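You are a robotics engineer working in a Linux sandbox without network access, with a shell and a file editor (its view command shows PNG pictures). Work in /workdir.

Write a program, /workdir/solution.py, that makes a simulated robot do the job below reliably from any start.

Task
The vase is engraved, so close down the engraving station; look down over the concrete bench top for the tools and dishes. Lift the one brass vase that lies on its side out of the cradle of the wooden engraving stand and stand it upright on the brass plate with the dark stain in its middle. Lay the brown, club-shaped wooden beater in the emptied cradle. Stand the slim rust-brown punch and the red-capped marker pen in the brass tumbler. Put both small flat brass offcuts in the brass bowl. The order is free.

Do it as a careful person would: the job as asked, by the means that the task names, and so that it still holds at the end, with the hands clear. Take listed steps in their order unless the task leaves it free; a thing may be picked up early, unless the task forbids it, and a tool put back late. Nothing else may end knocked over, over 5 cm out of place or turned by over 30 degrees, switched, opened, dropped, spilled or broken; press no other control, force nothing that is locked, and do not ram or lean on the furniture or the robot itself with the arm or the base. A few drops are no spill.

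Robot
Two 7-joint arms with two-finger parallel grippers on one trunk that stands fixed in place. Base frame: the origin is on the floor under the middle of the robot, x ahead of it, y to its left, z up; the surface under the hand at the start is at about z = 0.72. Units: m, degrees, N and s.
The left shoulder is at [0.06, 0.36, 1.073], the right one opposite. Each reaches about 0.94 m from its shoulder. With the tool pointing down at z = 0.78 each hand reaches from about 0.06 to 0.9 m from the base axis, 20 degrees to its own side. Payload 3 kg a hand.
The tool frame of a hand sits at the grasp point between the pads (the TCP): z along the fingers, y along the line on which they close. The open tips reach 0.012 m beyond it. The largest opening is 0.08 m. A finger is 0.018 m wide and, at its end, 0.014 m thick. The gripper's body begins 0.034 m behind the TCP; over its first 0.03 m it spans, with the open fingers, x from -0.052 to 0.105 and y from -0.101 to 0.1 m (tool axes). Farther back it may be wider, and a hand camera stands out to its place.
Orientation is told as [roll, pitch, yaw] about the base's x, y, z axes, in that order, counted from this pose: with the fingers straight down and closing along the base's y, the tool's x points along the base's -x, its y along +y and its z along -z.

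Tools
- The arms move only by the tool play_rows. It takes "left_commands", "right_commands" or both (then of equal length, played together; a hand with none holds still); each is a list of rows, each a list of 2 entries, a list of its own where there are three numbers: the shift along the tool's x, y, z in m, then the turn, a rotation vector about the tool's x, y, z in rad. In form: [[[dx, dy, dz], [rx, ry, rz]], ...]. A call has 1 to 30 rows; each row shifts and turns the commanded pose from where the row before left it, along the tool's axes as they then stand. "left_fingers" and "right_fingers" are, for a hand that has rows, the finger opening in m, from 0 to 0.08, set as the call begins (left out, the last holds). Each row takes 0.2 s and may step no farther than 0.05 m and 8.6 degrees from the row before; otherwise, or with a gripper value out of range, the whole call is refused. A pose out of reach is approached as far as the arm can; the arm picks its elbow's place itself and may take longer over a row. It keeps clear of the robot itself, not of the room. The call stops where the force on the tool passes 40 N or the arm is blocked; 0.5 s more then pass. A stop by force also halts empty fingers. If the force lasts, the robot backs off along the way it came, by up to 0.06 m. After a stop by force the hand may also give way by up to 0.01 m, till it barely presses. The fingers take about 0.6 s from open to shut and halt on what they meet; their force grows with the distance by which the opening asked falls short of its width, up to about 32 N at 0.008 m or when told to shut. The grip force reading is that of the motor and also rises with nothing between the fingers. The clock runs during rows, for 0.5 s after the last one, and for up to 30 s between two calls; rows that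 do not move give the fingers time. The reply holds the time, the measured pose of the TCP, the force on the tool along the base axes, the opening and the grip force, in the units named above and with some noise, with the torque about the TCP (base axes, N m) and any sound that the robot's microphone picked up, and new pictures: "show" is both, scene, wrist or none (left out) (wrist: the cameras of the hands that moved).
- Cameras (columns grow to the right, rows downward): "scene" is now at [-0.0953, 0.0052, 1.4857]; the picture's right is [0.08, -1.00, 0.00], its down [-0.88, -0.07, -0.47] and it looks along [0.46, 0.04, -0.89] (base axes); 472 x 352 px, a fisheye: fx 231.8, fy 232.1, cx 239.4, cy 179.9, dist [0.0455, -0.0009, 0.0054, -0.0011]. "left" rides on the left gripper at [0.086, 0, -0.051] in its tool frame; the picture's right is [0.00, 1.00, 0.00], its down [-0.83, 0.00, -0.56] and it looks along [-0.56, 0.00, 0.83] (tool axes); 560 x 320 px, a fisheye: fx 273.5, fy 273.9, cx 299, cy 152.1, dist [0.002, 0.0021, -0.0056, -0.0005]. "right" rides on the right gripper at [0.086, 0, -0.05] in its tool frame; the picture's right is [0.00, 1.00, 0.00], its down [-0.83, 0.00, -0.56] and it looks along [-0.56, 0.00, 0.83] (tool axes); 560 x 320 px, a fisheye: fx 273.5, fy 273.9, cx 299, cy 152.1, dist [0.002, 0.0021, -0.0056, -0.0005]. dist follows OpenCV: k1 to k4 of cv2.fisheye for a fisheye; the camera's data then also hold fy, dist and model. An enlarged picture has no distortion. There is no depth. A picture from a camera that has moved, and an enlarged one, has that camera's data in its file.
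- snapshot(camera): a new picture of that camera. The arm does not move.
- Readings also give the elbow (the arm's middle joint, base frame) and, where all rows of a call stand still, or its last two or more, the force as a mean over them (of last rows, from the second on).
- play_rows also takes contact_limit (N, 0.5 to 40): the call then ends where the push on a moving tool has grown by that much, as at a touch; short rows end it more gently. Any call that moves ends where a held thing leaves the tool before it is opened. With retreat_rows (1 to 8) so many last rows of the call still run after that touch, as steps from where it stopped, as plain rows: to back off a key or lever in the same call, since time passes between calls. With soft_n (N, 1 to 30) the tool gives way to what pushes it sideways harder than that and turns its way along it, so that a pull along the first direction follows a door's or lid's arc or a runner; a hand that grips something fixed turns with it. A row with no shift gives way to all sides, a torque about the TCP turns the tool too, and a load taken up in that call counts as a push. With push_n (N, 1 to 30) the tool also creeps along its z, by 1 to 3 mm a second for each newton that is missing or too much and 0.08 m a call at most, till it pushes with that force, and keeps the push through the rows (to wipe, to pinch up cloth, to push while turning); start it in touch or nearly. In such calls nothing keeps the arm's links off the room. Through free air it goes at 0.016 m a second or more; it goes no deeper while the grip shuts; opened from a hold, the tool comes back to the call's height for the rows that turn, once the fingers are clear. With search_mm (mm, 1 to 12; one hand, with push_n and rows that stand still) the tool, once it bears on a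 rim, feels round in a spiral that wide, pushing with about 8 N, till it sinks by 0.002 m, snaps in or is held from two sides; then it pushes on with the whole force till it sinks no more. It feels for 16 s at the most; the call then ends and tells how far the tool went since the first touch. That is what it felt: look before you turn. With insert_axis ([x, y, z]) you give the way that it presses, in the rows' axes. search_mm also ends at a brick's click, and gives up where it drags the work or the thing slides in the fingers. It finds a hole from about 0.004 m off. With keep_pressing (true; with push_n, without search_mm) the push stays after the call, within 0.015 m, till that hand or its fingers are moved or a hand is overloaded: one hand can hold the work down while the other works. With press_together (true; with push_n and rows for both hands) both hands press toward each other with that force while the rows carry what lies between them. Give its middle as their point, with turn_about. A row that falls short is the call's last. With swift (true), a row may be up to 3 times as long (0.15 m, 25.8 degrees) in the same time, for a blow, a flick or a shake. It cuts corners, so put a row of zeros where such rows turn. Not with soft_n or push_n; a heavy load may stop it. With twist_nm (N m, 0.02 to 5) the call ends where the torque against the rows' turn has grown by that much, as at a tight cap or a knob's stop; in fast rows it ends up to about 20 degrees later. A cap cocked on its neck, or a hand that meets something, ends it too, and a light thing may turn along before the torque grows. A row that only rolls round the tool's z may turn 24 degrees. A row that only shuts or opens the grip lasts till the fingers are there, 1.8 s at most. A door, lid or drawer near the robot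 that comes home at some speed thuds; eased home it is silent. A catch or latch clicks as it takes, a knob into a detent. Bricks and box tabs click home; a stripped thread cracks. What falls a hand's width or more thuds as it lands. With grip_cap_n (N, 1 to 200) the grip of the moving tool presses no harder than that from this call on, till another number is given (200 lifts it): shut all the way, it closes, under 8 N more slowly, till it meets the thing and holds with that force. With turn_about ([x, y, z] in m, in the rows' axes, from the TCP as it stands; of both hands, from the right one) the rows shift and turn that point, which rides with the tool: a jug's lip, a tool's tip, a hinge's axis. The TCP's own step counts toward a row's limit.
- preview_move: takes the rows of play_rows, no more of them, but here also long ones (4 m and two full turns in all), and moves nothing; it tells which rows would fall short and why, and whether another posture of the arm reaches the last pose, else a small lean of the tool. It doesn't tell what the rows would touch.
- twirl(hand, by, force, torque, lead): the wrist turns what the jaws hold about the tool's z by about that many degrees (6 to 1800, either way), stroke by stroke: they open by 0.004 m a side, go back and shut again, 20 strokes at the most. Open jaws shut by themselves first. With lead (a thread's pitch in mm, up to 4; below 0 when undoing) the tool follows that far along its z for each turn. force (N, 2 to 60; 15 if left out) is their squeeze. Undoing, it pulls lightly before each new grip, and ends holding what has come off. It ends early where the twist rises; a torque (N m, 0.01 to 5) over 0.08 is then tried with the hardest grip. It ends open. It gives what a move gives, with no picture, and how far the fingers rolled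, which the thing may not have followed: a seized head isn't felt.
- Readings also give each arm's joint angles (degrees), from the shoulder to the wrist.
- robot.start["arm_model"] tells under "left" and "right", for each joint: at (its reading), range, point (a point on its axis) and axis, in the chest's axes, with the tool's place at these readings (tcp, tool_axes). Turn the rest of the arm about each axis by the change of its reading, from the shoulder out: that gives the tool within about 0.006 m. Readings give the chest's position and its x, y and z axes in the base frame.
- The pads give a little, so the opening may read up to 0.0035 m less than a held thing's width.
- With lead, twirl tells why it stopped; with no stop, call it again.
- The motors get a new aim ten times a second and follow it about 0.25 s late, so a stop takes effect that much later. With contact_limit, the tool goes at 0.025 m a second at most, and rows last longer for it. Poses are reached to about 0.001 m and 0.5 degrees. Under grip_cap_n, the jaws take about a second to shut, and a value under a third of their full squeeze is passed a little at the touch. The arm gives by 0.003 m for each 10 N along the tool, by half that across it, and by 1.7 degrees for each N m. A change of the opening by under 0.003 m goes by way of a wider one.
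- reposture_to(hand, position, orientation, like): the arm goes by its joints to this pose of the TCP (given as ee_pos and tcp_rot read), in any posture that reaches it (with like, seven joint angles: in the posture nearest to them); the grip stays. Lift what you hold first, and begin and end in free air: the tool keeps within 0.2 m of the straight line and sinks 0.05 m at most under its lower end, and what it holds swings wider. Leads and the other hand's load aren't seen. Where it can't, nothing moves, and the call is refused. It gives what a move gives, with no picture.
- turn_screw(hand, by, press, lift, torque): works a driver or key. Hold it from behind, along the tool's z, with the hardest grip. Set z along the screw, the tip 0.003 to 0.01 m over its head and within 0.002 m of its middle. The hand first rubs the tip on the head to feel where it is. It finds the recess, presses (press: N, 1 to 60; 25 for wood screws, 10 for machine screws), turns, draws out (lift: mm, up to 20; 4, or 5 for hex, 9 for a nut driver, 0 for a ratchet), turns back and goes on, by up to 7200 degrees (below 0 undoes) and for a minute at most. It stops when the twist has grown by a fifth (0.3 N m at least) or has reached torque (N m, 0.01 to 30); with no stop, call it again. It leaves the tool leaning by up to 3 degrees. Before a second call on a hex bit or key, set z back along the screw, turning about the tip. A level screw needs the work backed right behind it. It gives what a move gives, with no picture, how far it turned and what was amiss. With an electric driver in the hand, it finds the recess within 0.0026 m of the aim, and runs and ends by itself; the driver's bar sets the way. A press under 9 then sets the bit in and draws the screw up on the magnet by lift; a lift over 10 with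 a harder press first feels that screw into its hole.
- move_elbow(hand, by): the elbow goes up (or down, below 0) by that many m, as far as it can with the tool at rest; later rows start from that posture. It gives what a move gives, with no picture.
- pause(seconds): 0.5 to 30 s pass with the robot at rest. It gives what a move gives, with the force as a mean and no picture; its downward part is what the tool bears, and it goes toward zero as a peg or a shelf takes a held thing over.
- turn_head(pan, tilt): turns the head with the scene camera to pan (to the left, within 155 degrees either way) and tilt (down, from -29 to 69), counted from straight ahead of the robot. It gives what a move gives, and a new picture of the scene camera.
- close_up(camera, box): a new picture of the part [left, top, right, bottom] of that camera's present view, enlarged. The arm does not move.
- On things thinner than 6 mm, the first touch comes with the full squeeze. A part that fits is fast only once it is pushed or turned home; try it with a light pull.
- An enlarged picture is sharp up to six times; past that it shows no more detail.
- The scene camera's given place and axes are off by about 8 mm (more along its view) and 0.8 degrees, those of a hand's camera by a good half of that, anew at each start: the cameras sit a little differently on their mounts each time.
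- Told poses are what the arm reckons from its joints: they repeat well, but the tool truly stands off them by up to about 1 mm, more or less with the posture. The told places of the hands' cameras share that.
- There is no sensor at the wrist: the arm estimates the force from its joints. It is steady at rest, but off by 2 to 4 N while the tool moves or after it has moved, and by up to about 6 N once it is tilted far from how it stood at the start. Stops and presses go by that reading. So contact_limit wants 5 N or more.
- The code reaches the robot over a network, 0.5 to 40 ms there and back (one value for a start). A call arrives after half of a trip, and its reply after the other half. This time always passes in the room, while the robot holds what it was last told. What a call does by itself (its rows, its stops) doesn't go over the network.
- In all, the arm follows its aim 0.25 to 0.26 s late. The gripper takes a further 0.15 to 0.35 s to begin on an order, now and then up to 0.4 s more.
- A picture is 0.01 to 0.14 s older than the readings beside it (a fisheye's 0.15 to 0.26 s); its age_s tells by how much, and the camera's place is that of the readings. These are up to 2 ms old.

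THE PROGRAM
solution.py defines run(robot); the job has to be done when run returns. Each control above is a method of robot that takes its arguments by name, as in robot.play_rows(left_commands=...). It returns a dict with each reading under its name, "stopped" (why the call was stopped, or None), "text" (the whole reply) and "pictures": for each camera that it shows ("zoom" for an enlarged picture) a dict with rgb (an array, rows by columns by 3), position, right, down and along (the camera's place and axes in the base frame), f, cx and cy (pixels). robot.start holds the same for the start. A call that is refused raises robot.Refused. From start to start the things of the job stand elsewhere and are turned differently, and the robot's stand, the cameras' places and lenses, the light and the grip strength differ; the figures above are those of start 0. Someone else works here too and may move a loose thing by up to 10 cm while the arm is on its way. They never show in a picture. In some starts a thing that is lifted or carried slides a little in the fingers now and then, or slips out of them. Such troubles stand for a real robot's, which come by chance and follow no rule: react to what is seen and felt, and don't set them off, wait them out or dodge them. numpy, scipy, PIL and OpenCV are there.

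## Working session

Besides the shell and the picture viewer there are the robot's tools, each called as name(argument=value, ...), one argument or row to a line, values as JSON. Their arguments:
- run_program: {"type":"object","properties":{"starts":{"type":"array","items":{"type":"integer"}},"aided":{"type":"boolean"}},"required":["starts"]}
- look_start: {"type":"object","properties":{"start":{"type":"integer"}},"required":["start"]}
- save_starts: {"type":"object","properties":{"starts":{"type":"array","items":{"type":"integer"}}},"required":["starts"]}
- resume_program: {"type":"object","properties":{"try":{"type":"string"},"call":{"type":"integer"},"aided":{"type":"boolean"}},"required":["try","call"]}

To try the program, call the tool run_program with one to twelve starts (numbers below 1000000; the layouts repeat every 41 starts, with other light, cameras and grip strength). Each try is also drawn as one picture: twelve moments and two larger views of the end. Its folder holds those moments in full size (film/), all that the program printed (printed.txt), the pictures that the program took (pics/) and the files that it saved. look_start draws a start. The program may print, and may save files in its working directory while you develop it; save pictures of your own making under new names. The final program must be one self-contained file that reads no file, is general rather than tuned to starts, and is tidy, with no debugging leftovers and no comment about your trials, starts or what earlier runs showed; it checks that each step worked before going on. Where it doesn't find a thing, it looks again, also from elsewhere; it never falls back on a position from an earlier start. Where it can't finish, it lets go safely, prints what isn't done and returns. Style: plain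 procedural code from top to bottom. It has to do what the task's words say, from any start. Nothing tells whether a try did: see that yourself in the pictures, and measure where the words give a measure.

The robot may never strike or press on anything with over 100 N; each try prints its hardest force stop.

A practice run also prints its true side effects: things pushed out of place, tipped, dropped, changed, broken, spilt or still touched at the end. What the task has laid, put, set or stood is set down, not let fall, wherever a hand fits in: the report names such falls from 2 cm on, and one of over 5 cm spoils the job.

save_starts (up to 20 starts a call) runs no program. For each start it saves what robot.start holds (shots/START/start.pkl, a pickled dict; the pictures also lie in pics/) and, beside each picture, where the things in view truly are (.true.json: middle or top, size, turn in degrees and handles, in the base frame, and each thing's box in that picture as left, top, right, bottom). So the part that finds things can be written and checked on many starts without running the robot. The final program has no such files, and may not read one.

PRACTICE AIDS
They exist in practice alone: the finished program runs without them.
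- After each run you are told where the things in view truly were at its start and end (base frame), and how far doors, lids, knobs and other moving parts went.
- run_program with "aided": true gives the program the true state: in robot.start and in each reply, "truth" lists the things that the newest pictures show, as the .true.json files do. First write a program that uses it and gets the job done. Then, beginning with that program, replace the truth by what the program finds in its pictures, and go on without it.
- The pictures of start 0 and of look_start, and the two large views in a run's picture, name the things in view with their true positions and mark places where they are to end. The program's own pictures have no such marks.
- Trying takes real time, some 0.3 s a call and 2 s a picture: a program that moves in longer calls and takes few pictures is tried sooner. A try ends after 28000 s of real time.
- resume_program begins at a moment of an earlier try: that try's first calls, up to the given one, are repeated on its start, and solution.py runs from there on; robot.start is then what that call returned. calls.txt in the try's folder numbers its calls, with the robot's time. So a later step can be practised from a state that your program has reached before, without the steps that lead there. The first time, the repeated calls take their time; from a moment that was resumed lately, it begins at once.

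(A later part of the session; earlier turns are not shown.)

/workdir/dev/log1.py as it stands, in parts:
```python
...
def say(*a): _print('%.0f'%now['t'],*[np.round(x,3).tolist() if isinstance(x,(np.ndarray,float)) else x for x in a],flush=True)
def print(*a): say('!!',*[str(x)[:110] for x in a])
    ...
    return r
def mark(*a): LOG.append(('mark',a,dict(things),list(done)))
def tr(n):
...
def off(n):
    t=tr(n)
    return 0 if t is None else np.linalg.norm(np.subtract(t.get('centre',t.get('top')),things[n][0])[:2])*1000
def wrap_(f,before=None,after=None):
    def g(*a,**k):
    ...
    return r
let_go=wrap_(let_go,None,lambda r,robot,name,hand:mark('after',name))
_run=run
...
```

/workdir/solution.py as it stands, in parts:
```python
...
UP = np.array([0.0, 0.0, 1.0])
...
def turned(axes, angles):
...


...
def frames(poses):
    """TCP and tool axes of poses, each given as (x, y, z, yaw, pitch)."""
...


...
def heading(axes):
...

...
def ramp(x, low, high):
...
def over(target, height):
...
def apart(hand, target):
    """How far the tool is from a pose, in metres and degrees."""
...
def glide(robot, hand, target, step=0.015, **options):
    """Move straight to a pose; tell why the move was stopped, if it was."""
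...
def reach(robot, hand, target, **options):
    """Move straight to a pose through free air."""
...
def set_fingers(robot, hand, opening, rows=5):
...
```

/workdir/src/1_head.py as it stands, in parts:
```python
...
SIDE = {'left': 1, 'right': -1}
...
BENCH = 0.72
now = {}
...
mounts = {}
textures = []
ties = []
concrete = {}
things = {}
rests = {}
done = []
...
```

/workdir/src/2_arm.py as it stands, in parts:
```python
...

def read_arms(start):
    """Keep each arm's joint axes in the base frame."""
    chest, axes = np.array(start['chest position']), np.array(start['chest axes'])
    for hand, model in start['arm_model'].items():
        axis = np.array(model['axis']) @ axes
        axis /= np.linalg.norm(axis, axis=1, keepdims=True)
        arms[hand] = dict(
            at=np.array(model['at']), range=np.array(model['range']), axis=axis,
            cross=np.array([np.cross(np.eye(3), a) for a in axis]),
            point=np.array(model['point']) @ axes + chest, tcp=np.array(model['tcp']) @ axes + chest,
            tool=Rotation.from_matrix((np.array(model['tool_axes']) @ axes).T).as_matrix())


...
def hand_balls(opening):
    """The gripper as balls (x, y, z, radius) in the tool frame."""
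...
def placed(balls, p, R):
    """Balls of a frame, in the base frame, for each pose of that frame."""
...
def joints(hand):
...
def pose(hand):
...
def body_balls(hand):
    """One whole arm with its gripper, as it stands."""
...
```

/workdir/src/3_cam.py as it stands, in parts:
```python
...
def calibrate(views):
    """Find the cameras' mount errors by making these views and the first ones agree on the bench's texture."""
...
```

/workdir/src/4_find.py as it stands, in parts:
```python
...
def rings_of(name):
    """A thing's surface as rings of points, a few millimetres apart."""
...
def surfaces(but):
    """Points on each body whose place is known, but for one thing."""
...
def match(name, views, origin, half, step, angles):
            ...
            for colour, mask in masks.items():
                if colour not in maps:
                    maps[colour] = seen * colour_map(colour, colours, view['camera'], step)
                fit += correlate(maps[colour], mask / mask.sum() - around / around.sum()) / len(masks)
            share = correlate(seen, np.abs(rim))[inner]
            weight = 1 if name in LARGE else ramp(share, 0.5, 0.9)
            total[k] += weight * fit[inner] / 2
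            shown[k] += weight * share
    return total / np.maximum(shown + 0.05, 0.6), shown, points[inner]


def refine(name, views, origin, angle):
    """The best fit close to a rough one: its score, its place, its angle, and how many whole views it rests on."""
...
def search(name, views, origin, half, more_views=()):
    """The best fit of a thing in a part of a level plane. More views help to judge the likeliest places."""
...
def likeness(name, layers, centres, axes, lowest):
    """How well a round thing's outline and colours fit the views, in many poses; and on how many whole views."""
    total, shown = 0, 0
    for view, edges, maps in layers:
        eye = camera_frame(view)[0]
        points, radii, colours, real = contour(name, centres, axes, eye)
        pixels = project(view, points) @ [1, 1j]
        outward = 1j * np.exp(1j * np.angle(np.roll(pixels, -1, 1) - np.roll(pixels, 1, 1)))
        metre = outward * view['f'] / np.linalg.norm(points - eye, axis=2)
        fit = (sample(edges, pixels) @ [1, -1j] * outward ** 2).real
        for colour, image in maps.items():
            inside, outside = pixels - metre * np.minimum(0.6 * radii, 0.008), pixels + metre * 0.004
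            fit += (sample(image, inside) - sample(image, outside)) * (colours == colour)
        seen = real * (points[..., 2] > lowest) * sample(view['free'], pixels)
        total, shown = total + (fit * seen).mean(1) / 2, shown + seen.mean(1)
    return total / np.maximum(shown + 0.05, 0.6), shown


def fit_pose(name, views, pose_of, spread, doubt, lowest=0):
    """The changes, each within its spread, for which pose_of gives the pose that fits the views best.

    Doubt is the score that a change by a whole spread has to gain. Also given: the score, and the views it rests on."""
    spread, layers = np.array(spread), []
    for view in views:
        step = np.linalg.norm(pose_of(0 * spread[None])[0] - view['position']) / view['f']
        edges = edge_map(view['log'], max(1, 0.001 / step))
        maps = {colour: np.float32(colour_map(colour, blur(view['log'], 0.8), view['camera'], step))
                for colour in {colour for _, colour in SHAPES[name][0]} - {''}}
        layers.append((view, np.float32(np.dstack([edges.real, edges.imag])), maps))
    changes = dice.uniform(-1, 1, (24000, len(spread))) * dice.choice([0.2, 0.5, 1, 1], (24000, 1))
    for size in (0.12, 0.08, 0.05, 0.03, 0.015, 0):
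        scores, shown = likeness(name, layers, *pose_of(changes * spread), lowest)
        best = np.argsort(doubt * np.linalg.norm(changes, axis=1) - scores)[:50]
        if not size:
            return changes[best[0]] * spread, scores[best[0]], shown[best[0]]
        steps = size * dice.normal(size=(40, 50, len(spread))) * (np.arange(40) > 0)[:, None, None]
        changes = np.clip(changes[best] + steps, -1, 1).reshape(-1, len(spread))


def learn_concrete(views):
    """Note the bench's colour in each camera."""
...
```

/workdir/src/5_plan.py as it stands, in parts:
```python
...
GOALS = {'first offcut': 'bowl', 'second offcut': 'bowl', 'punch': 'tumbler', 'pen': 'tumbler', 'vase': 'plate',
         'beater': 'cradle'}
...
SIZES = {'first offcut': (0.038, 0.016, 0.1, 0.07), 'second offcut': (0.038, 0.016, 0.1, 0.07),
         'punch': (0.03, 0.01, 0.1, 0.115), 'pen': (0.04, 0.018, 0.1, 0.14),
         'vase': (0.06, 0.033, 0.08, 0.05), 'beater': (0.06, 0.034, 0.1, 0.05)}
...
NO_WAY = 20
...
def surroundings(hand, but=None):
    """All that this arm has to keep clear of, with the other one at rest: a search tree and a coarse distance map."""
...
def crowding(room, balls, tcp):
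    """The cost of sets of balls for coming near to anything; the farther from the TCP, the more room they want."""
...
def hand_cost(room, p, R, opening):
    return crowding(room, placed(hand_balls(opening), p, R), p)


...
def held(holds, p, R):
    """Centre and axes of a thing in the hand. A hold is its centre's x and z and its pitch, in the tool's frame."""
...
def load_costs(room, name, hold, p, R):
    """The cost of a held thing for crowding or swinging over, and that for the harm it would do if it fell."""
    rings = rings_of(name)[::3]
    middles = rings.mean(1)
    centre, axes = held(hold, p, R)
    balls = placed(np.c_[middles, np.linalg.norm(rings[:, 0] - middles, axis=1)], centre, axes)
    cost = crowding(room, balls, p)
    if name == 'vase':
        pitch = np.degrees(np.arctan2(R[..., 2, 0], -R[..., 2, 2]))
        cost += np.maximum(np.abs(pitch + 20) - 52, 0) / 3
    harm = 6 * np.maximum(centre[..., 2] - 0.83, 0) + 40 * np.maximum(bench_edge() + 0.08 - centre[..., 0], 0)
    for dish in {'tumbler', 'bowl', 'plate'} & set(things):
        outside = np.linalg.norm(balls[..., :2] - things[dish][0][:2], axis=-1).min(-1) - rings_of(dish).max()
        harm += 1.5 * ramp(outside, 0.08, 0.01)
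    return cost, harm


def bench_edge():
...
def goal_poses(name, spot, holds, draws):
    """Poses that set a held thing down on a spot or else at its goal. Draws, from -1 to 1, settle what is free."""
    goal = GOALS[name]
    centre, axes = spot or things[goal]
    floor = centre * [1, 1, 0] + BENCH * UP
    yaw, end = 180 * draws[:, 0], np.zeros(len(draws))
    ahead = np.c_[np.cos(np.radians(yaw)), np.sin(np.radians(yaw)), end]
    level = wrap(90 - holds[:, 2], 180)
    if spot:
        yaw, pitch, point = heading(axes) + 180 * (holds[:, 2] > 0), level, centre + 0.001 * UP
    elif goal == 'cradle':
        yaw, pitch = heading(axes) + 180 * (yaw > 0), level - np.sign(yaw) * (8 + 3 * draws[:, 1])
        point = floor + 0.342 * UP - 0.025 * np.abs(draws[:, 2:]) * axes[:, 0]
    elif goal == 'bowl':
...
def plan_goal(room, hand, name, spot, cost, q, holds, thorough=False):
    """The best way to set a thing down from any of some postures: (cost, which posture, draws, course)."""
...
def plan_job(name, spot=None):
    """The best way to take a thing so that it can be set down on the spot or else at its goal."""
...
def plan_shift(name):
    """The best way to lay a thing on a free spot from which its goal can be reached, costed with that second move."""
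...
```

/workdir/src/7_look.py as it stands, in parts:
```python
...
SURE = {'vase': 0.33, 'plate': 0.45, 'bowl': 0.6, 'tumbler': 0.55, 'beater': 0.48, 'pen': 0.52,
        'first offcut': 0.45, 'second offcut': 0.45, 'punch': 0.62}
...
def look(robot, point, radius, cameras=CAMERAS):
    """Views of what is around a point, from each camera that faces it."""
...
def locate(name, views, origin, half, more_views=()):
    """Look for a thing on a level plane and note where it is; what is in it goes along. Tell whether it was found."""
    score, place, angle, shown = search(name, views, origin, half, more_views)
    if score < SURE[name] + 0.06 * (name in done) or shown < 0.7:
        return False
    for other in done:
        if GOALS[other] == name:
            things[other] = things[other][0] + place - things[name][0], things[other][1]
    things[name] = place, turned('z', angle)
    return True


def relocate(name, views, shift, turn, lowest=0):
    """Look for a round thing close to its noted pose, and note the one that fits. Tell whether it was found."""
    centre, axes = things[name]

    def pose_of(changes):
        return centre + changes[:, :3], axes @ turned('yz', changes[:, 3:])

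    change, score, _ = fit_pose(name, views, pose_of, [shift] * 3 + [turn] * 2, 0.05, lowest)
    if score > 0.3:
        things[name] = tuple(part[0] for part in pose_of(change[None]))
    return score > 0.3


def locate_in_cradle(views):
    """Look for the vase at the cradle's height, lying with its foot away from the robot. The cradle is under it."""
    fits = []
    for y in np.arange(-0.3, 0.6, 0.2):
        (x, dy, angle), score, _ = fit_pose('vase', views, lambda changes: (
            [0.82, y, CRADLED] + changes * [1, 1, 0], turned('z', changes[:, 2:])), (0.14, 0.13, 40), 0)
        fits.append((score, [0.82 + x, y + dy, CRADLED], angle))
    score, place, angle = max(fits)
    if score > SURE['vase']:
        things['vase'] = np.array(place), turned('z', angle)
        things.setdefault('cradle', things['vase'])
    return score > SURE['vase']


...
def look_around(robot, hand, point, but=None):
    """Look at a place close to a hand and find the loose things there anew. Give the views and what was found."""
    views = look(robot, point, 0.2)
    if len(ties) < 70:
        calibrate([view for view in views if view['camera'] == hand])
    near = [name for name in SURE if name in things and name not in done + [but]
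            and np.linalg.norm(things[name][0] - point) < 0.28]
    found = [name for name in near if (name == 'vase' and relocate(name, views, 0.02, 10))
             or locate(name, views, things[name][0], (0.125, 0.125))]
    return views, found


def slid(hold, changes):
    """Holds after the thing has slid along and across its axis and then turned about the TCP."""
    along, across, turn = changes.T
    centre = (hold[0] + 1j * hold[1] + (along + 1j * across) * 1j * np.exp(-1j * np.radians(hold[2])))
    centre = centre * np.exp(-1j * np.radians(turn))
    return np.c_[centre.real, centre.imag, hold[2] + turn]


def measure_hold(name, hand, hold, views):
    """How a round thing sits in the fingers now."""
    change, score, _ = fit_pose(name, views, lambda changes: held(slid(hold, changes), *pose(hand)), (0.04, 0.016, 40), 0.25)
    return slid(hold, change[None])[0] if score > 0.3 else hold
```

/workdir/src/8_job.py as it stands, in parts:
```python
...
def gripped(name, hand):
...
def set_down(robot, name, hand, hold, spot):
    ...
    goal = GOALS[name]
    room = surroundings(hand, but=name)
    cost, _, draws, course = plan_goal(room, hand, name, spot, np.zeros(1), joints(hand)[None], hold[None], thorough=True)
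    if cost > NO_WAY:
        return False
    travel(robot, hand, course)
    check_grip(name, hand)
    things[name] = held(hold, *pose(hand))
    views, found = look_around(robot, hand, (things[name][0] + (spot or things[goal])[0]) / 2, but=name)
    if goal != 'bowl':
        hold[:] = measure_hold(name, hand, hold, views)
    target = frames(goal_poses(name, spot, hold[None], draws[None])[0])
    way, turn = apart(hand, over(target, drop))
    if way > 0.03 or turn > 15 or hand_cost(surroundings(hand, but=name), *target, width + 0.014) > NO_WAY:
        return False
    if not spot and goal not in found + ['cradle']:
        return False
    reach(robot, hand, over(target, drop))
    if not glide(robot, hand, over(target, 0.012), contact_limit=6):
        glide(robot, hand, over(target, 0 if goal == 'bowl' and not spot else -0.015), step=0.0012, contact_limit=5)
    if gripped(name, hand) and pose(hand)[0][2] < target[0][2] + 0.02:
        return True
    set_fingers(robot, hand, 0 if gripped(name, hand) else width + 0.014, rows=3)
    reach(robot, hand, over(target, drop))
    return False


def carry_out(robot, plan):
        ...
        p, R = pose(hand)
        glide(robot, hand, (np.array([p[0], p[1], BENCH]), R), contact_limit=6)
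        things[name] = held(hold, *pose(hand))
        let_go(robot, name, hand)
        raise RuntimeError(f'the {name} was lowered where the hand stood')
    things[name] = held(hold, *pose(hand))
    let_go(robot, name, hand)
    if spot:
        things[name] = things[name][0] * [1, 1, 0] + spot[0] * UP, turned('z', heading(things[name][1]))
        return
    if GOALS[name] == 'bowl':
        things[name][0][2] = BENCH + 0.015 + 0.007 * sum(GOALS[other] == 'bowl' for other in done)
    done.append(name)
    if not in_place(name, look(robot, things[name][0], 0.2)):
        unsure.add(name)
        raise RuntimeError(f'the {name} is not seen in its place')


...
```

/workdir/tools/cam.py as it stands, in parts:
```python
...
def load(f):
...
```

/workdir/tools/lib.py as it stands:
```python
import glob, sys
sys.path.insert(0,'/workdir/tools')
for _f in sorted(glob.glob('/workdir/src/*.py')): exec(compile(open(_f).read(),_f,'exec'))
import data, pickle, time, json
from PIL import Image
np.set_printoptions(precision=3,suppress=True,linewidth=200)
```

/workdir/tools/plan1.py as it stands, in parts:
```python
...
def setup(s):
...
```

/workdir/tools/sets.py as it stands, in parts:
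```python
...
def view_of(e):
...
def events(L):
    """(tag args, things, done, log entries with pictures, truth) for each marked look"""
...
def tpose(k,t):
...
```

View /tmp/b.png

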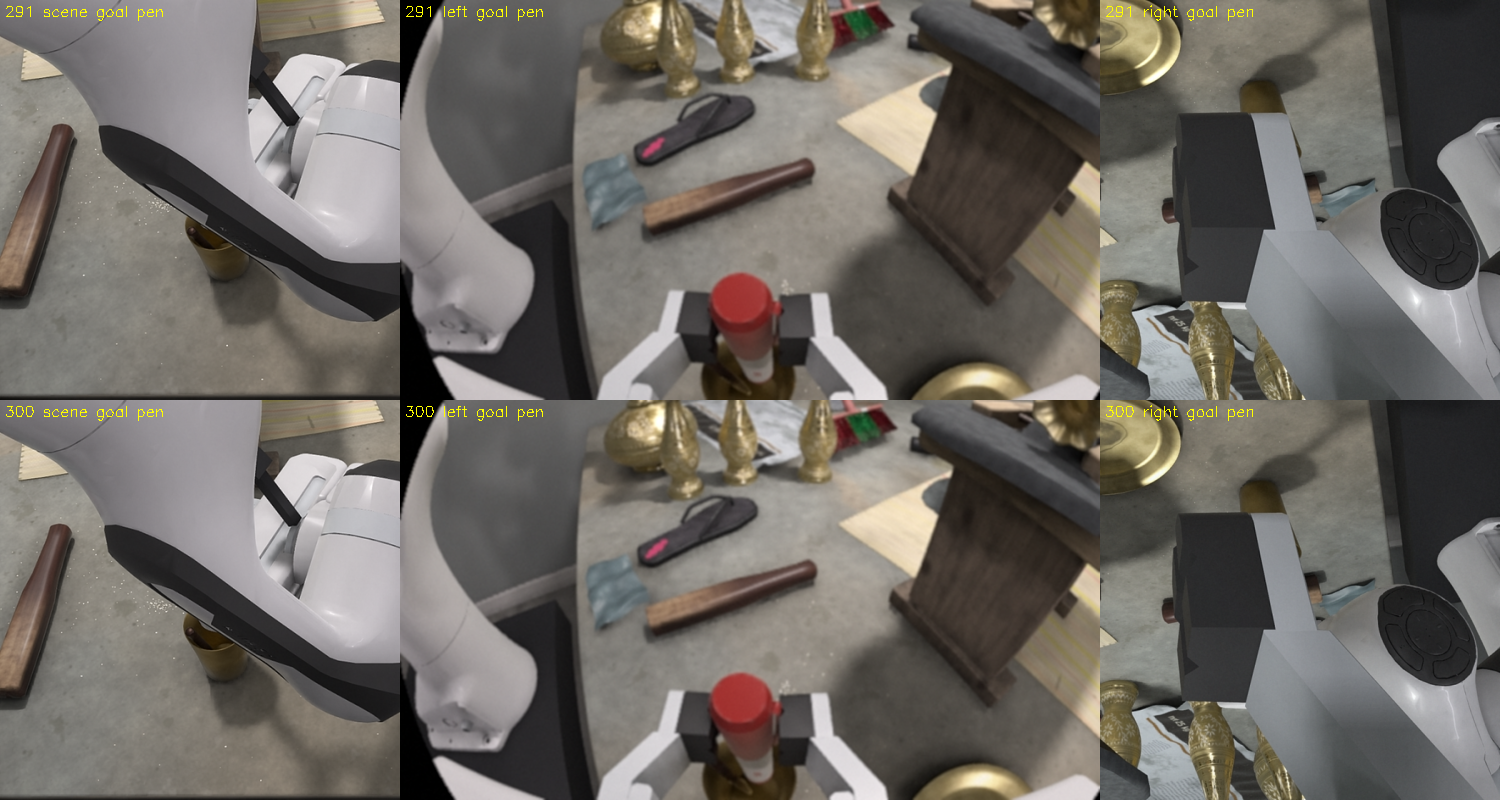

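View /tmp/a.png

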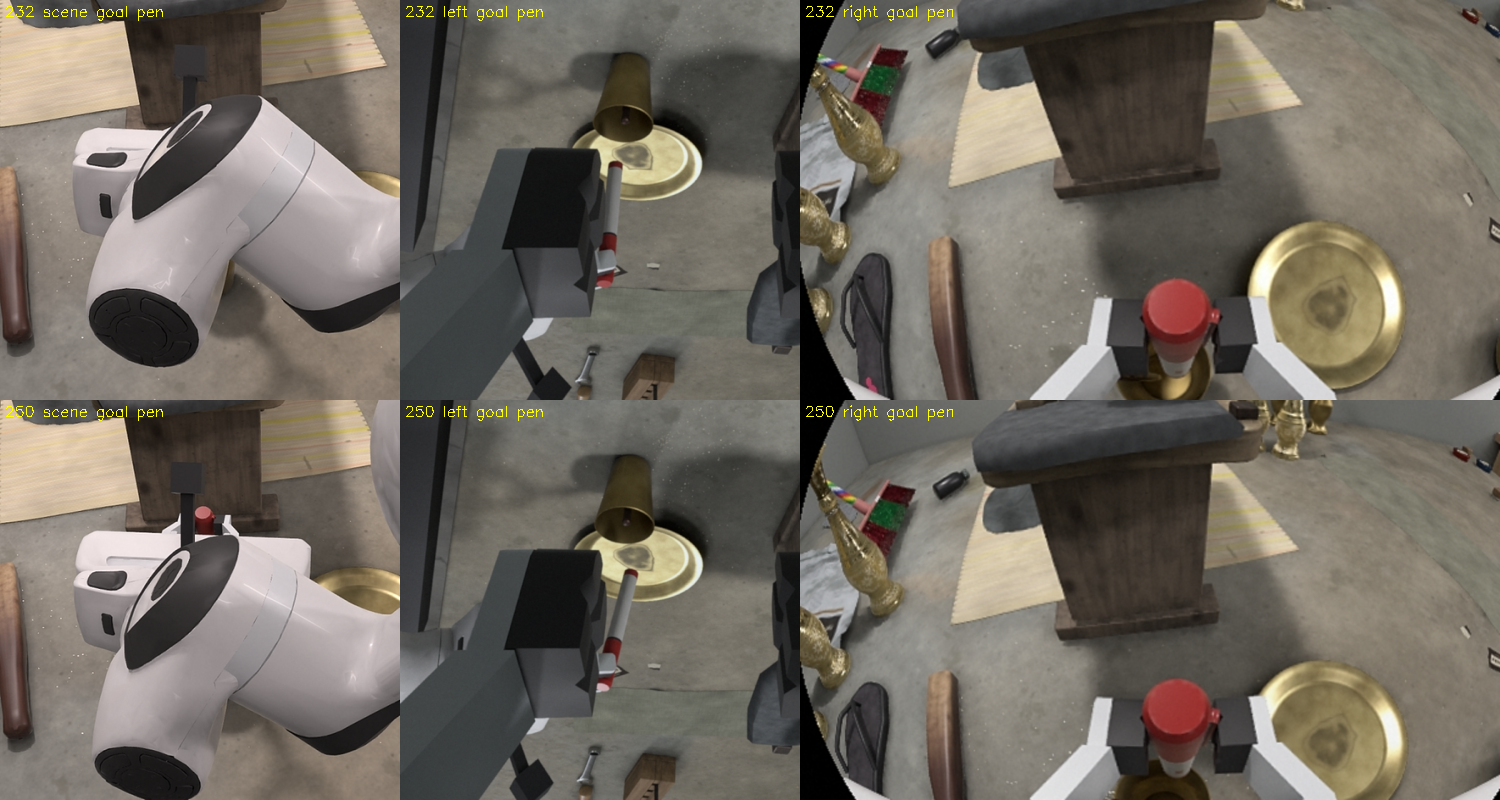

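```bash
cd /workdir && cat > tools/replay.py <<'E'
"""looks(run) yields (args, views, truth) for each marked look with things/done/mounts set as in the run"""
exec(open('/workdir/tools/sets.py').read())
def looks(run, want=lambda a,t:True):
    st,L=pickle.load(open(f'/workdir/runs/{run}/log.pkl','rb'))
    mounts.clear(); textures.clear(); ties.clear(); things.clear(); done.clear(); concrete.clear()
    read_arms(st); now.update(st); acc={}
    for e in L:
        if e[0]!='mark': acc.update({k:v for k,v in e[2].items() if k!='pictures'}); e[2].update(acc)
    marks=[e for e in L if e[0]=='mark' and e[1][0]!='end']
    for (a,T,D,P,TR),m in zip(events(L),marks):
        if not P: continue
        t=P[-1][2]['t']
        things.clear(); things.update(T); done[:]=D
        if len(m)>4 and a[0]!='survey':
            if not want(a,t): continue
            mounts.update(m[4]); concrete.update(m[5]); yield a,t,[view_of(e) for e in P],TR; continue
        if a[0]=='survey':
            V=[view_of(e) for e in P if 'camera' in e[1]]
            Z=[v for v,e in zip(V,[e for e in P if 'camera' in e[1]]) if e[1].get('box') in([149,2,449,302],[189,22,409,242],[139,70,339,270])]
            Z=[Z[i] for i in (0,1,4,2,3)]
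            calibrate(Z); learn_concrete(Z)
            if want(a,t): yield a,t,Z,TR
            continue
        V=[view_of(e) for e in P]
        if a[0] in('around','goal') and len(ties)<70: calibrate([v for v in V if v['camera']==a[2]])
        if want(a,t): yield a,t,V,TR
E
cat > /tmp/g.py <<'E'
exec(open('/workdir/tools/replay.py').read())
for run in sys.argv[1:]:
    out=[]
    for a,t,V,TR in looks(run,lambda a,t:a[0] in('goal','around')):
        n=a[1] if a[0]=='around' else GOALS[a[1]]
        if n in('cradle','vase') or (a[0]=='goal' and a[4]): continue
        if a[0]=='goal': things[a[1]]=held(a[3],*pose(a[2]))
        f=search(n,V,things[n][0],(0.125,0.125))
        k=min([k for k in TR if k==n or('offcut' in k and 'offcut' in n)],key=lambda k:np.linalg.norm(tpose(k,TR[k])[0]-things[n][0]))
        T=tpose(k,TR[k]); e=np.linalg.norm((f[1]-T[0])[:2])*1000; e0=np.linalg.norm((things[n][0]-T[0])[:2])*1000
        s='%s %.2f/%.1f e%.0f p%.0f'%(n[:4],f[0],f[3],e,e0)
        if f[0]<SURE[n]+.08 or f[3]<.9 or e>4: out.append('t%.0f '%t+s)
    print(run,' | '.join(out),flush=True)
E
sed -i "s/def mark(\*a): LOG.append(('mark',a,dict(things),list(done)))/def mark(*a): LOG.append(('mark',a,dict(things),list(done),dict(mounts),dict(concrete)))/" dev/log1.py
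(python3 /tmp/g.py 015_start{129,128,133,146,163} > /tmp/g1.txt 2>&1 &  python3 /tmp/g.py 015_start{127,131,134,143,156} > /tmp/g2.txt 2>&1; wait); cat /tmp/g1.txt /tmp/g2.txt
```

```text
015_start129 t291 tumb 0.17/0.1 e5 p1 | t300 tumb 0.18/0.1 e5 p1 | t308 tumb 0.18/0.1 e4 p1 | t314 tumb 0.19/0.1 e4 p1 | t378 tumb 0.74/0.6 e4 p1 | t390 tumb 0.66/0.7 e2 p1 | t397 tumb 0.67/0.7 e2 p1 | t405 tumb 0.68/0.6 e4 p1
015_start128 t232 tumb 0.73/0.6 e1 p1 | t250 tumb 0.67/0.6 e1 p1 | t269 tumb 0.75/0.6 e1 p1 | t271 tumb 0.66/0.6 e2 p1 | t464 tumb 0.83/0.7 e4 p3 | t476 tumb 0.75/0.8 e2 p3
015_start133 t156 punc 0.60/2.0 e2 p2
015_start146 t87 seco 0.59/2.0 e5 p1 | t163 punc 0.68/1.6 e3 p3
015_start163 
015_start127 t391 beat 0.73/1.8 e4 p2
015_start131 
015_start134 
015_start143 t94 seco 0.48/2.4 e2 p3 | t244 tumb 0.77/0.9 e2 p2 | t343 plat 0.76/1.7 e5 p4
015_start156 t256 tumb 0.75/0.9 e1 p2 | t336 plat 0.74/0.8 e2 p1
```

```bash
cd /workdir && cat > tools/ev.py <<'E'
"""ev.py run t0 t1 name: calls with hand poses and the truth of a thing"""
import pickle,sys,numpy as np
st,L=pickle.load(open(f'/workdir/runs/{sys.argv[1]}/log.pkl','rb')); t0,t1=map(float,sys.argv[2:4]); t=0; last=None
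for e in L:
    if e[0]=='mark':
        if t0<=t<=t1 and e[1][0]!='end': print('  mark',e[1][:3])
        continue
    t=e[2].get('t',t); a=e[1]
    if t0<=t<=t1:
        h=a.get('hand') or next((k.split('_')[0] for k in a if k.endswith('_commands')),None)
        s='%.1f %s'%(t,'rep' if 'like' in a else 'rows' if h else a.get('camera','pause'))
        if h: s+=' %s %s w%.3f f%s'%(h[0],np.round(e[2][h+'_ee_pos'],3).tolist(),e[2][h+'_width'],np.round(e[2][h+'_force']).astype(int).tolist())
        tr=[(v.get('centre'),v['yaw'],v.get('tilt')) for k,v in e[3].items() if any(n in k for n in sys.argv[4:])]
        if tr and tr!=last: s+=' '+str(tr); last=tr
        if e[2].get('stopped'): s+=' STOP '+e[2]['stopped'][:50]
        print(s)
E
python3 tools/ev.py 015_start156 105 124 'second'; python3 tools/ev.py 015_start128 335 361 pen; python3 tools/ev.py 015_start129 148 160 tumbler
```

```text
106.0 rows l [0.293, -0.232, 0.742] w0.038 f[-1, -1, 2] [([0.289, -0.228, 0.724], 147.0, 0)]
107.5 rows l [0.294, -0.231, 0.734] w0.038 f[-1, -1, 3]
109.7 rows l [0.294, -0.231, 0.734] w0.015 f[0, -1, 3] [([0.289, -0.228, 0.724], 148.0, 0)]
111.0 rows l [0.292, -0.232, 0.751] w0.015 f[-2, 0, 0] [([0.287, -0.229, 0.74], 148.0, 1)]
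112.8 rows l [0.294, -0.231, 0.834] w0.015 f[-1, -2, 1] [([0.288, -0.228, 0.824], 148.0, 0)]
117.5 rep l [0.359, -0.215, 0.752] w0.015 f[-1, 0, 0] [([0.358, -0.209, 0.742], 94.0, 5)]
120.0 rep l [0.415, -0.259, 0.753] w0.015 f[0, -2, 0] [([0.42, -0.258, 0.742], 21.0, 6)]
121.6 rep l [0.444, -0.299, 0.781] w0.015 f[0, -1, 1] [([0.451, -0.302, 0.77], -17.0, 2)]
123.5 rep l [0.374, -0.431, 0.828] w0.015 f[-1, -2, 0] [([0.378, -0.44, 0.819], -65.0, 18)]
  mark ('goal', 'second offcut', 'left')
337.1 rep r [0.257, -0.013, 0.836] w0.040 f[1, -1, 2] [([0.247, -0.067, 0.729], -100.0, 0)]
  mark ('around', 'pen', 'right')
338.3 pause
338.3 scene
338.3 left
338.3 right
345.2 rows r [0.26, -0.013, 0.817] w0.040 f[-2, 0, 4]
349.4 rows r [0.26, -0.013, 0.744] w0.040 f[0, -1, 1] [([0.318, -0.122, 0.73], -87.0, 72)]
351.0 rows r [0.26, -0.013, 0.737] w0.040 f[0, 0, 1]
353.5 rows r [0.26, -0.013, 0.737] w0.000 f[0, 0, 1]
355.5 rows r [0.26, -0.013, 0.737] w0.040 f[0, 0, 1]
360.2 rows r [0.259, -0.013, 0.837] w0.040 f[-1, -1, 0]
148.2 rep l [0.328, 0.62, 1.248] w0.027 f[-1, 0, 0] [([0.407, 0.194, 0.768], -167.0, 0)]
149.9 rows r [0.331, -0.621, 1.25] w0.030 f[0, 0, -2]
151.6 rep r [0.514, -0.455, 1.226] w0.030 f[0, 1, -2]
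153.0 rep r [0.582, -0.179, 1.129] w0.030 f[0, 0, -1]
154.5 rep r [0.499, 0.014, 0.983] w0.030 f[1, 2, -2]
155.9 rep r [0.291, 0.142, 0.836] w0.030 f[1, 0, 0] [([0.366, 0.151, 0.768], -166.0, 0)]
  mark ('around', 'punch', 'right')
156.9 pause [([0.352, 0.137, 0.768], -165.0, 0)]
156.9 scene
156.9 left
156.9 right
```

```bash
cd /workdir && cp -r src src_v015 && cat tools/plan3.py && python3 - <<'E'
def sub(f,a,b):
    s=open(f).read(); assert s.count(a)==1,(f,a,s.count(a)); open(f,'w').write(s.replace(a,b))
sub('src/2_arm.py','''def read_arms(start):''','''def in_parts(function, *arrays):
    """A function of many rows, worked out a part at a time to spare memory."""
    return np.concatenate([function(*(array[i:i + 250] for array in arrays)) for i in range(0, len(arrays[0]), 250)])


def read_arms(start):''')
sub('src/4_find.py','''    return total / np.maximum(shown + 0.05, 0.6), shown


def fit_pose''','''    return total / np.maximum(shown + 0.05, 0.6)


def fit_pose''')
sub('src/4_find.py','''fit the views, in many poses; and on how many whole views."""''','''fit the views, in many poses."""''')
sub('src/4_find.py','''has to gain. Also given: the score, and the views it rests on."""''','''has to gain. The score is given too."""''')
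sub('src/4_find.py','''        scores, shown = likeness(name, layers, *pose_of(changes * spread), lowest)
''','''        scores = in_parts(lambda some: likeness(name, layers, *pose_of(some), lowest), changes * spread)
''')
sub('src/4_find.py','''scores[best[0]], shown[best[0]]
''','''scores[best[0]]
''')
sub('src/7_look.py','''change, score, _ = fit_pose(name, views, pose_of''','''change, score = fit_pose(name, views, pose_of''')
sub('src/7_look.py','''(x, dy, angle), score, _ = fit_pose''','''(x, dy, angle), score = fit_pose''')
sub('src/7_look.py','''    change, score, _ = fit_pose(name, views, lambda changes: held(slid(hold, changes), *pose(hand)), (0.04, 0.016, 40), 0.25)
''','''    change, score = fit_pose(name, views, lambda changes: held(slid(hold, changes), *pose(hand)),
                             (0.04, 0.016, 40), 0.25)
''')
sub('src/5_plan.py','''    return crowding(room, placed(hand_balls(opening), p, R), p)
''','''    balls = hand_balls(opening)
    cost = in_parts(lambda p, R: crowding(room, placed(balls, p, R), p), p.reshape(-1, 3), R.reshape(-1, 3, 3))
    return cost.reshape(p.shape[:-1])
''')
E
cat > /tmp/prof.py <<'E'
exec(open('/workdir/tools/replay.py').read())
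import cProfile,pstats,resource
def mem(): return resource.getrusage(0).ru_maxrss//1024
print('base',mem())
for a,t,V,TR in looks('015_start143'):
    if a[0]=='survey' and t<20:
        print('loaded',mem())
        now_=dict(now)
        for h,v in zip(SIDE,V[3:]): pass
    if a[0]=='around' and a[1]=='first offcut':
        break
st,L=pickle.load(open('/workdir/runs/015_start143/log.pkl','rb'))
acc={}
for e in L:
    if e[0]=='mark':
        if e[1][0]=='end': break
        continue
    acc.update(e[2])
now.update(acc); rests.update({hand: dict(posture=joints(hand), balls=body_balls(hand)) for hand in SIDE})
del L
pr=cProfile.Profile(); pr.enable()
for n in ('first offcut','pen','vase'):
    t0=time.time(); print(n,plan_job(n)['cost'],time.time()-t0,mem())
t0=time.time(); relocate('pen',V,0.025,18); print('relocate',time.time()-t0,mem())
t0=time.time(); locate('pen',V,np.array([0.5,0,0.73]),(0.34,0.72)); print('locate',time.time()-t0,mem())
pr.disable(); pstats.Stats(pr).sort_stats('tottime').print_stats(12)
E
OMP_NUM_THREADS=1 python3 /tmp/prof.py | cut -c1-150
```

```text
exec(open('/workdir/tools/plan1.py').read())
for s in eval(sys.argv[1]):
    setup(s); out=[]; t=time.time()
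    for k in range(12):
        todo=[n for n in GOALS if n not in done and (n!='beater' or 'vase' in done)]
        if not todo: break
        m=choose(todo)
        if m['cost']>NO_WAY: out.append('STUCK '+str(todo)); break
        n,g,hand=m['name'],m['grip'],m['hand']
        hold=grip_poses(n,g[None])[1]
        c,_,d,course=plan_goal(surroundings(hand,n),hand,n,m['spot'],np.zeros(1),m['posture'][None],hold,True)
        if c>NO_WAY: out.append('NOGOAL '+n); break
        things[n]=held(hold[0],*frames(goal_poses(n,m['spot'],hold,d[None])[0]))
        if not m['spot']: done.append(n)
        p=forward(hand,course)[0]
        out.append('%s%s %.1f/%.1f %s z%.2f l%.1f'%(n[:4],'>SPOT' if m['spot'] else '',m['cost'],c,hand[0],p[:,2].max(),np.linalg.norm(np.diff(p,axis=0),axis=1).sum()))
    print(s,' | '.join(out),round(time.time()-t),flush=True)
base 94
loaded 264
first offcut 3.3160157550949103 1.9389057159423828 302
pen 1.1697349509149397 1.5931951999664307 302
vase 1.7593248611207215 5.327435493469238 302
relocate 1.418546438217163 302
locate 5.904626131057739 312
         790653 function calls (790645 primitive calls) in 16.181 seconds

   Ordered by: internal time
   List reduced from 293 to 12 due to restriction <12>

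   ncalls  tottime  percall  cumtime  percall filename:lineno(function)
      995    5.368    0.005    5.368    0.005 {filter2D}
      941    3.124    0.003    4.478    0.005 /workdir/src/5_plan.py:53(crowding)
      694    1.537    0.002    1.644    0.002 /workdir/src/2_arm.py:42(forward)
    15139    1.073    0.000    1.073    0.000 {method 'reduce' of 'numpy.ufunc' objects}
      883    0.515    0.001    0.530    0.001 /workdir/src/2_arm.py:127(placed)
      410    0.411    0.001    1.467    0.004 /workdir/src/2_arm.py:56(nudge)
      408    0.383    0.001    0.622    0.002 /workdir/src/4_find.py:209(contour)
      947    0.375    0.000    0.696    0.001 /workdir/src/5_plan.py:44(cells_of)
        6    0.323    0.054    0.323    0.054 {built-in method scipy.ndimage._nd_image.euclidean_feature_transform}
      136    0.240    0.002    1.297    0.010 /workdir/src/4_find.py:236(likeness)
     1124    0.175    0.000    0.181    0.000 /workdir/src/2_arm.py:5(turned)
```

```bash
cd /workdir && python3 - <<'E'
def sub(f,a,b):
    s=open(f).read(); assert s.count(a)==1,(f,a,s.count(a)); open(f,'w').write(s.replace(a,b))
sub('src/7_look.py','''    """Look for a thing on a level plane and note where it is; what is in it goes along. Tell whether it was found."""
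    score, place, angle, shown = search(name, views, origin, half, more_views)
    if score < SURE[name] + 0.06 * (name in done) or shown < 0.7:
        return False
''','''    """Look for a thing on a level plane and note where it is; what is in it goes along. Tell whether it was found.

    A faint or partial fit will do where the best one of all lies just where the thing was last seen."""
    score, place, angle, shown = search(name, views, origin, half, more_views)
    stayed = name in things and name not in done and np.linalg.norm(place - things[name][0]) < 0.01
    if shown < 0.7 or score < SURE[name] + 0.06 * (name in done) - 0.15 * stayed:
        return stayed and score > 0.15
''')
sub('src/7_look.py','''    """Look at a place close to a hand and find the loose things there anew. Give the views and what was found."""
    views = look(robot, point, 0.2)
    if len(ties) < 70:
        calibrate([view for view in views if view['camera'] == hand])
    near = [name for name in SURE if name in things and name not in done + [but]
            and np.linalg.norm(things[name][0] - point) < 0.28]
    found = [name for name in near if (name == 'vase' and relocate(name, views, 0.02, 10))
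             or locate(name, views, things[name][0], (0.125, 0.125))]
    return views, found
''','''    """Find the loose things near a hand anew, and again if one has moved. Give the views and what was found."""
    for _ in range(3):
        views = look(robot, point, 0.2)
        if len(ties) < 70:
            calibrate([view for view in views if view['camera'] == hand])
        near = {name: things[name][0] for name in SURE if name in things and name not in done + [but]
                and np.linalg.norm(things[name][0] - point) < 0.28}
        found = [name for name, centre in near.items() if (name == 'vase' and relocate(name, views, 0.02, 10))
                 or locate(name, views, centre, (0.125, 0.125))]
        if not any(has_moved(name, near[name]) for name in found):
            break
    return views, found


def has_moved(name, centre):
    return np.linalg.norm(things[name][0] - centre) > 0.02
''')
sub('src/5_plan.py','''    harm = 6 * np.maximum(centre[..., 2] - 0.83, 0) + 40 * np.maximum(bench_edge() + 0.08 - centre[..., 0], 0)
''','''    harm = 6 * np.maximum(centre[..., 2] - 0.83, 0) + 40 * np.maximum(bench_edge() + 0.08 - centre[..., 0], 0)
    harm += 3 * ramp(np.minimum(p[..., 2], balls[..., 2].min(-1)), 0.82, 0.76)
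''')
sub('src/5_plan.py','''and that for the harm it would do if it fell."""''','''and that for going very low or where a fall does harm."""''')
sub('src/5_plan.py','''"""The cost of a held thing for crowding or swinging over, and''','''"""A held thing's cost for crowding or swinging over, and''')
sub('src/8_job.py','''    if goal != 'bowl':
        hold[:] = measure_hold(name, hand, hold, views)
    target = frames(goal_poses(name, spot, hold[None], draws[None])[0])
    way, turn = apart(hand, over(target, drop))
    if way > 0.03 or turn > 15 or hand_cost(surroundings(hand, but=name), *target, width + 0.014) > NO_WAY:
        return False
    if not spot and goal not in found + ['cradle']:
        return False
    reach(robot, hand, over(target, drop))
    if not glide(robot, hand, over(target, 0.012), contact_limit=6):
        glide(robot, hand, over(target, 0 if goal == 'bowl' and not spot else -0.015), step=0.0012, contact_limit=5)
    if gripped(name, hand) and pose(hand)[0][2] < target[0][2] + 0.02:
        return True
''','''    if dish and dish not in found:
        aim = things[dish][0]
        travel(robot, hand, course[::-1])
        things[name] = held(hold, *pose(hand))
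        if dish not in look_around(robot, hand, aim, but=name)[1] or has_moved(dish, aim):
            return False
        travel(robot, hand, course)
        views = look(robot, pose(hand)[0], 0.2)
    if GOALS[name] != 'bowl':
        hold[:] = measure_hold(name, hand, hold, views)
    target = frames(goal_poses(name, spot, hold[None], draws[None])[0])
    way, turn = apart(hand, over(target, drop))
    if way > 0.03 or turn > 15 or hand_cost(surroundings(hand, but=name), *target, width + 0.014) > NO_WAY:
        return False
    reach(robot, hand, over(target, drop))
    if not glide(robot, hand, over(target, 0.012), contact_limit=6):
        glide(robot, hand, over(target, 0 if dish == 'bowl' else -0.015), step=0.0012, contact_limit=5)
    things[name] = held(hold, *pose(hand))
    if gripped(name, hand) and pose(hand)[0][2] < target[0][2] + 0.02 and not (dish and has_gone(robot, dish)):
        return True
''')
sub('src/8_job.py','''    goal = GOALS[name]
    room = surroundings(hand, but=name)
    cost, _, draws, course = plan_goal(room, hand, name, spot, np.zeros(1), joints(hand)[None], hold[None], thorough=True)
''','''    dish = None if spot or GOALS[name] == 'cradle' else GOALS[name]
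    room = surroundings(hand, but=name)
    cost, _, draws, course = plan_goal(room, hand, name, spot, np.zeros(1), joints(hand)[None], hold[None], True)
''')
sub('src/8_job.py','''(spot or things[goal])[0]) / 2''','''(spot or things[GOALS[name]])[0]) / 2''')
sub('src/7_look.py','''def slid(hold''','''def has_gone(robot, dish):
    """Look at a dish once more and tell whether it is now seen somewhere else."""
    centre = things[dish][0]
    locate(dish, look(robot, centre, 0.2), centre, (0.125, 0.125))
    return has_moved(dish, centre)


def slid(hold''')
sub('src/8_job.py','''        things[name] = things[name][0] * [1, 1, 0] + spot[0] * UP, turned('z', heading(things[name][1]))
        return
''','''        things[name] = things[name][0] * [1, 1, 0] + spot[0] * UP, turned('z', heading(things[name][1]))
        if not plan['spot']:
            raise RuntimeError(f'the {name} was laid aside')
        return
''')
sub('dev/log1.py','''let_go=wrap_(''','''has_gone=wrap_(has_gone,lambda robot,dish:mark('gone',dish),lambda r,robot,dish:(r or off(dish)>6) and say('gone',dish,r,'%.0f'%off(dish)))
let_go=wrap_(''')
E
cat > dev/drop.py <<'E'

# ---- dev: lose a chosen thing once in mid-carry, to test the recovery
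_travel=travel; DROP={}
def travel(robot,hand,course):
    if not DROP:
        g=np.random.default_rng(int(abs(robot.start['left_ee_pos'][0]*1e4+robot.start['right_ee_pos'][1]*1e5)))
        DROP.update(g=g,names=DROP_NAMES(g))
    n=WATCH.get('name')
    if n in DROP['names'] and gripped(n,hand):
        DROP['names'].remove(n); k=int(DROP['g'].uniform(0.1,0.95)*len(course))
        _travel(robot,hand,course[:k]); say('DROP',n,pose(hand)[0],'%.2f'%(k/len(course)))
        set_fingers(robot,hand,SIZES[n][1]+0.02,rows=5); set_fingers(robot,hand,0,rows=5)
        raise RuntimeError('test drop')
    _travel(robot,hand,course)
DROP_NAMES=lambda g:['vase',str(g.choice(['beater','pen','punch','first offcut']))]
E
cat src/*.py dev/log1.py dev/drop.py > solution.py; python3 -c "import ast;ast.parse(open('solution.py').read())"; cat tools/plan1.py
```

```text
exec(open('/workdir/tools/lib.py').read())
L,_=data.log(12)
def setup(s):
    st=pickle.load(open(f'/workdir/shots/{s}/start.pkl','rb')); read_arms(st); now.update(L['H'][2]); things.clear(); done.clear()
    for h in SIDE: rests[h]=dict(posture=joints(h),balls=body_balls(h))
    for n,(c,a) in data.truth(s).items():
        c=c.copy()
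        if n in SHAPES and n!='vase': c[2]=BENCH+SHAPES[n][1]
        things[n]=(c,turned('z',a))
```

```bash
cd /workdir && cat > /tmp/vb.py <<'E'
exec(open('/workdir/tools/plan1.py').read())
g=np.random.default_rng(int(sys.argv[1]))
for k in range(int(sys.argv[2])):
    s=int(g.integers(41)); setup(s)
    for n in ('first offcut','second offcut','pen','punch'):
        c=things[GOALS[n]][0]; things[n]=(c-[0,0,0.025],turned('y',90 if GOALS[n]=='tumbler' else 0)); done.append(n)
    del things['vase']; tree=cKDTree(np.vstack(surfaces(None)))
    while True:
        mid=things['plate'][0]*g.uniform(0.3,1); mid=things['plate'][0]+g.normal(size=3)*0.15
        c=np.array([mid[0],mid[1],BENCH+0.039]); a=g.uniform(-180,180); things['vase']=(c,turned('z',a))
        P=np.vstack(rings_of('vase'))@things['vase'][1].T+c
        if tree.query(P)[0].min()>0.01 and P[:,0].min()>bench_edge(): break
    t=time.time(); p=plan_job('vase'); c1=p['cost']; c2=plan_shift('vase')['cost'] if c1>6.5 else 0
    print(s,(c-things['cradle'][0])[:2].round(2),c[:2].round(2),'az %.0f'%a,'direct %.1f shift %.1f'%(c1,c2),'%.0fs'%(time.time()-t),flush=True)
E
(OMP_NUM_THREADS=1 timeout 500 python3 /tmp/vb.py 1 14 > /tmp/g1.txt 2>&1 & OMP_NUM_THREADS=1 timeout 500 python3 /tmp/vb.py 2 14 > /tmp/g2.txt 2>&1; wait); cat /tmp/g1.txt /tmp/g2.txt
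```

```text
19 [-0.19 -0.48] [ 0.63 -0.32] az -6 direct 1.9 shift 0.0 2s
20 [-0.36 -0.19] [ 0.41 -0.08] az 62 direct 3.7 shift 0.0 14s
18 [-0.32 -0.14] [0.45 0.07] az 48 direct 3.0 shift 0.0 4s
37 [ 0.03 -0.35] [ 0.81 -0.09] az -87 direct inf shift inf 65s
37 [ 0.15 -0.48] [ 0.93 -0.22] az -78 direct inf shift inf 52s
31 [ 0.01 -0.37] [ 0.79 -0.26] az -97 direct 1.9 shift 0.0 1s
3 [ 0.19 -0.38] [ 0.97 -0.27] az -147 direct inf shift inf 58s
34 [-0.23 -0.46] [ 0.55 -0.25] az -171 direct 1.2 shift 0.0 1s
18 [ 0.1  -0.31] [ 0.87 -0.1 ] az 22 direct 1.5 shift 0.0 1s
2 [-0.35 -0.44] [ 0.42 -0.33] az 105 direct 2.2 shift 0.0 2s
39 [-0.1 -0.4] [ 0.67 -0.19] az 14 direct 2.0 shift 0.0 5s
27 [-0.43 -0.17] [0.35 0.14] az 27 direct 1.8 shift 0.0 3s
17 [-0.17 -0.45] [ 0.65 -0.34] az 92 direct 1.7 shift 0.0 1s
32 [-0.02 -0.42] [ 0.76 -0.21] az -104 direct 1.9 shift 0.0 1s
34 [-0.36 -0.69] [ 0.41 -0.48] az 82 direct 2.0 shift 0.0 2s
10 [-0.11 -0.51] [ 0.67 -0.3 ] az 73 direct 2.2 shift 0.0 3s
23 [-0.43 -0.37] [ 0.34 -0.16] az 138 direct 2.7 shift 0.0 6s
18 [-0.09 -0.42] [ 0.69 -0.21] az -76 direct 1.2 shift 0.0 13s
20 [-0.19 -0.54] [ 0.59 -0.43] az 160 direct 1.2 shift 0.0 1s
4 [-0.35 -0.07] [0.43 0.14] az -149 direct inf shift inf 46s
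29 [-0.22 -0.41] [ 0.56 -0.1 ] az 6 direct 1.9 shift 0.0 2s
19 [-0.41 -0.01] [0.42 0.15] az -20 direct inf shift inf 39s
27 [-0.39 -0.23] [0.38 0.08] az 109 direct 3.4 shift 0.0 3s
29 [-0.17 -0.4 ] [ 0.6  -0.09] az 30 direct 2.3 shift 0.0 3s
19 [-0.36 -0.07] [0.47 0.09] az 43 direct 2.1 shift 0.0 2s
8 [-0.15 -0.56] [ 0.73 -0.35] az -171 direct inf shift inf 32s
17 [-0.41 -0.61] [ 0.42 -0.5 ] az -159 direct 1.1 shift 0.0 1s
1 [-0.04 -0.45] [ 0.79 -0.19] az 43 direct 1.7 shift 0.0 1s
```

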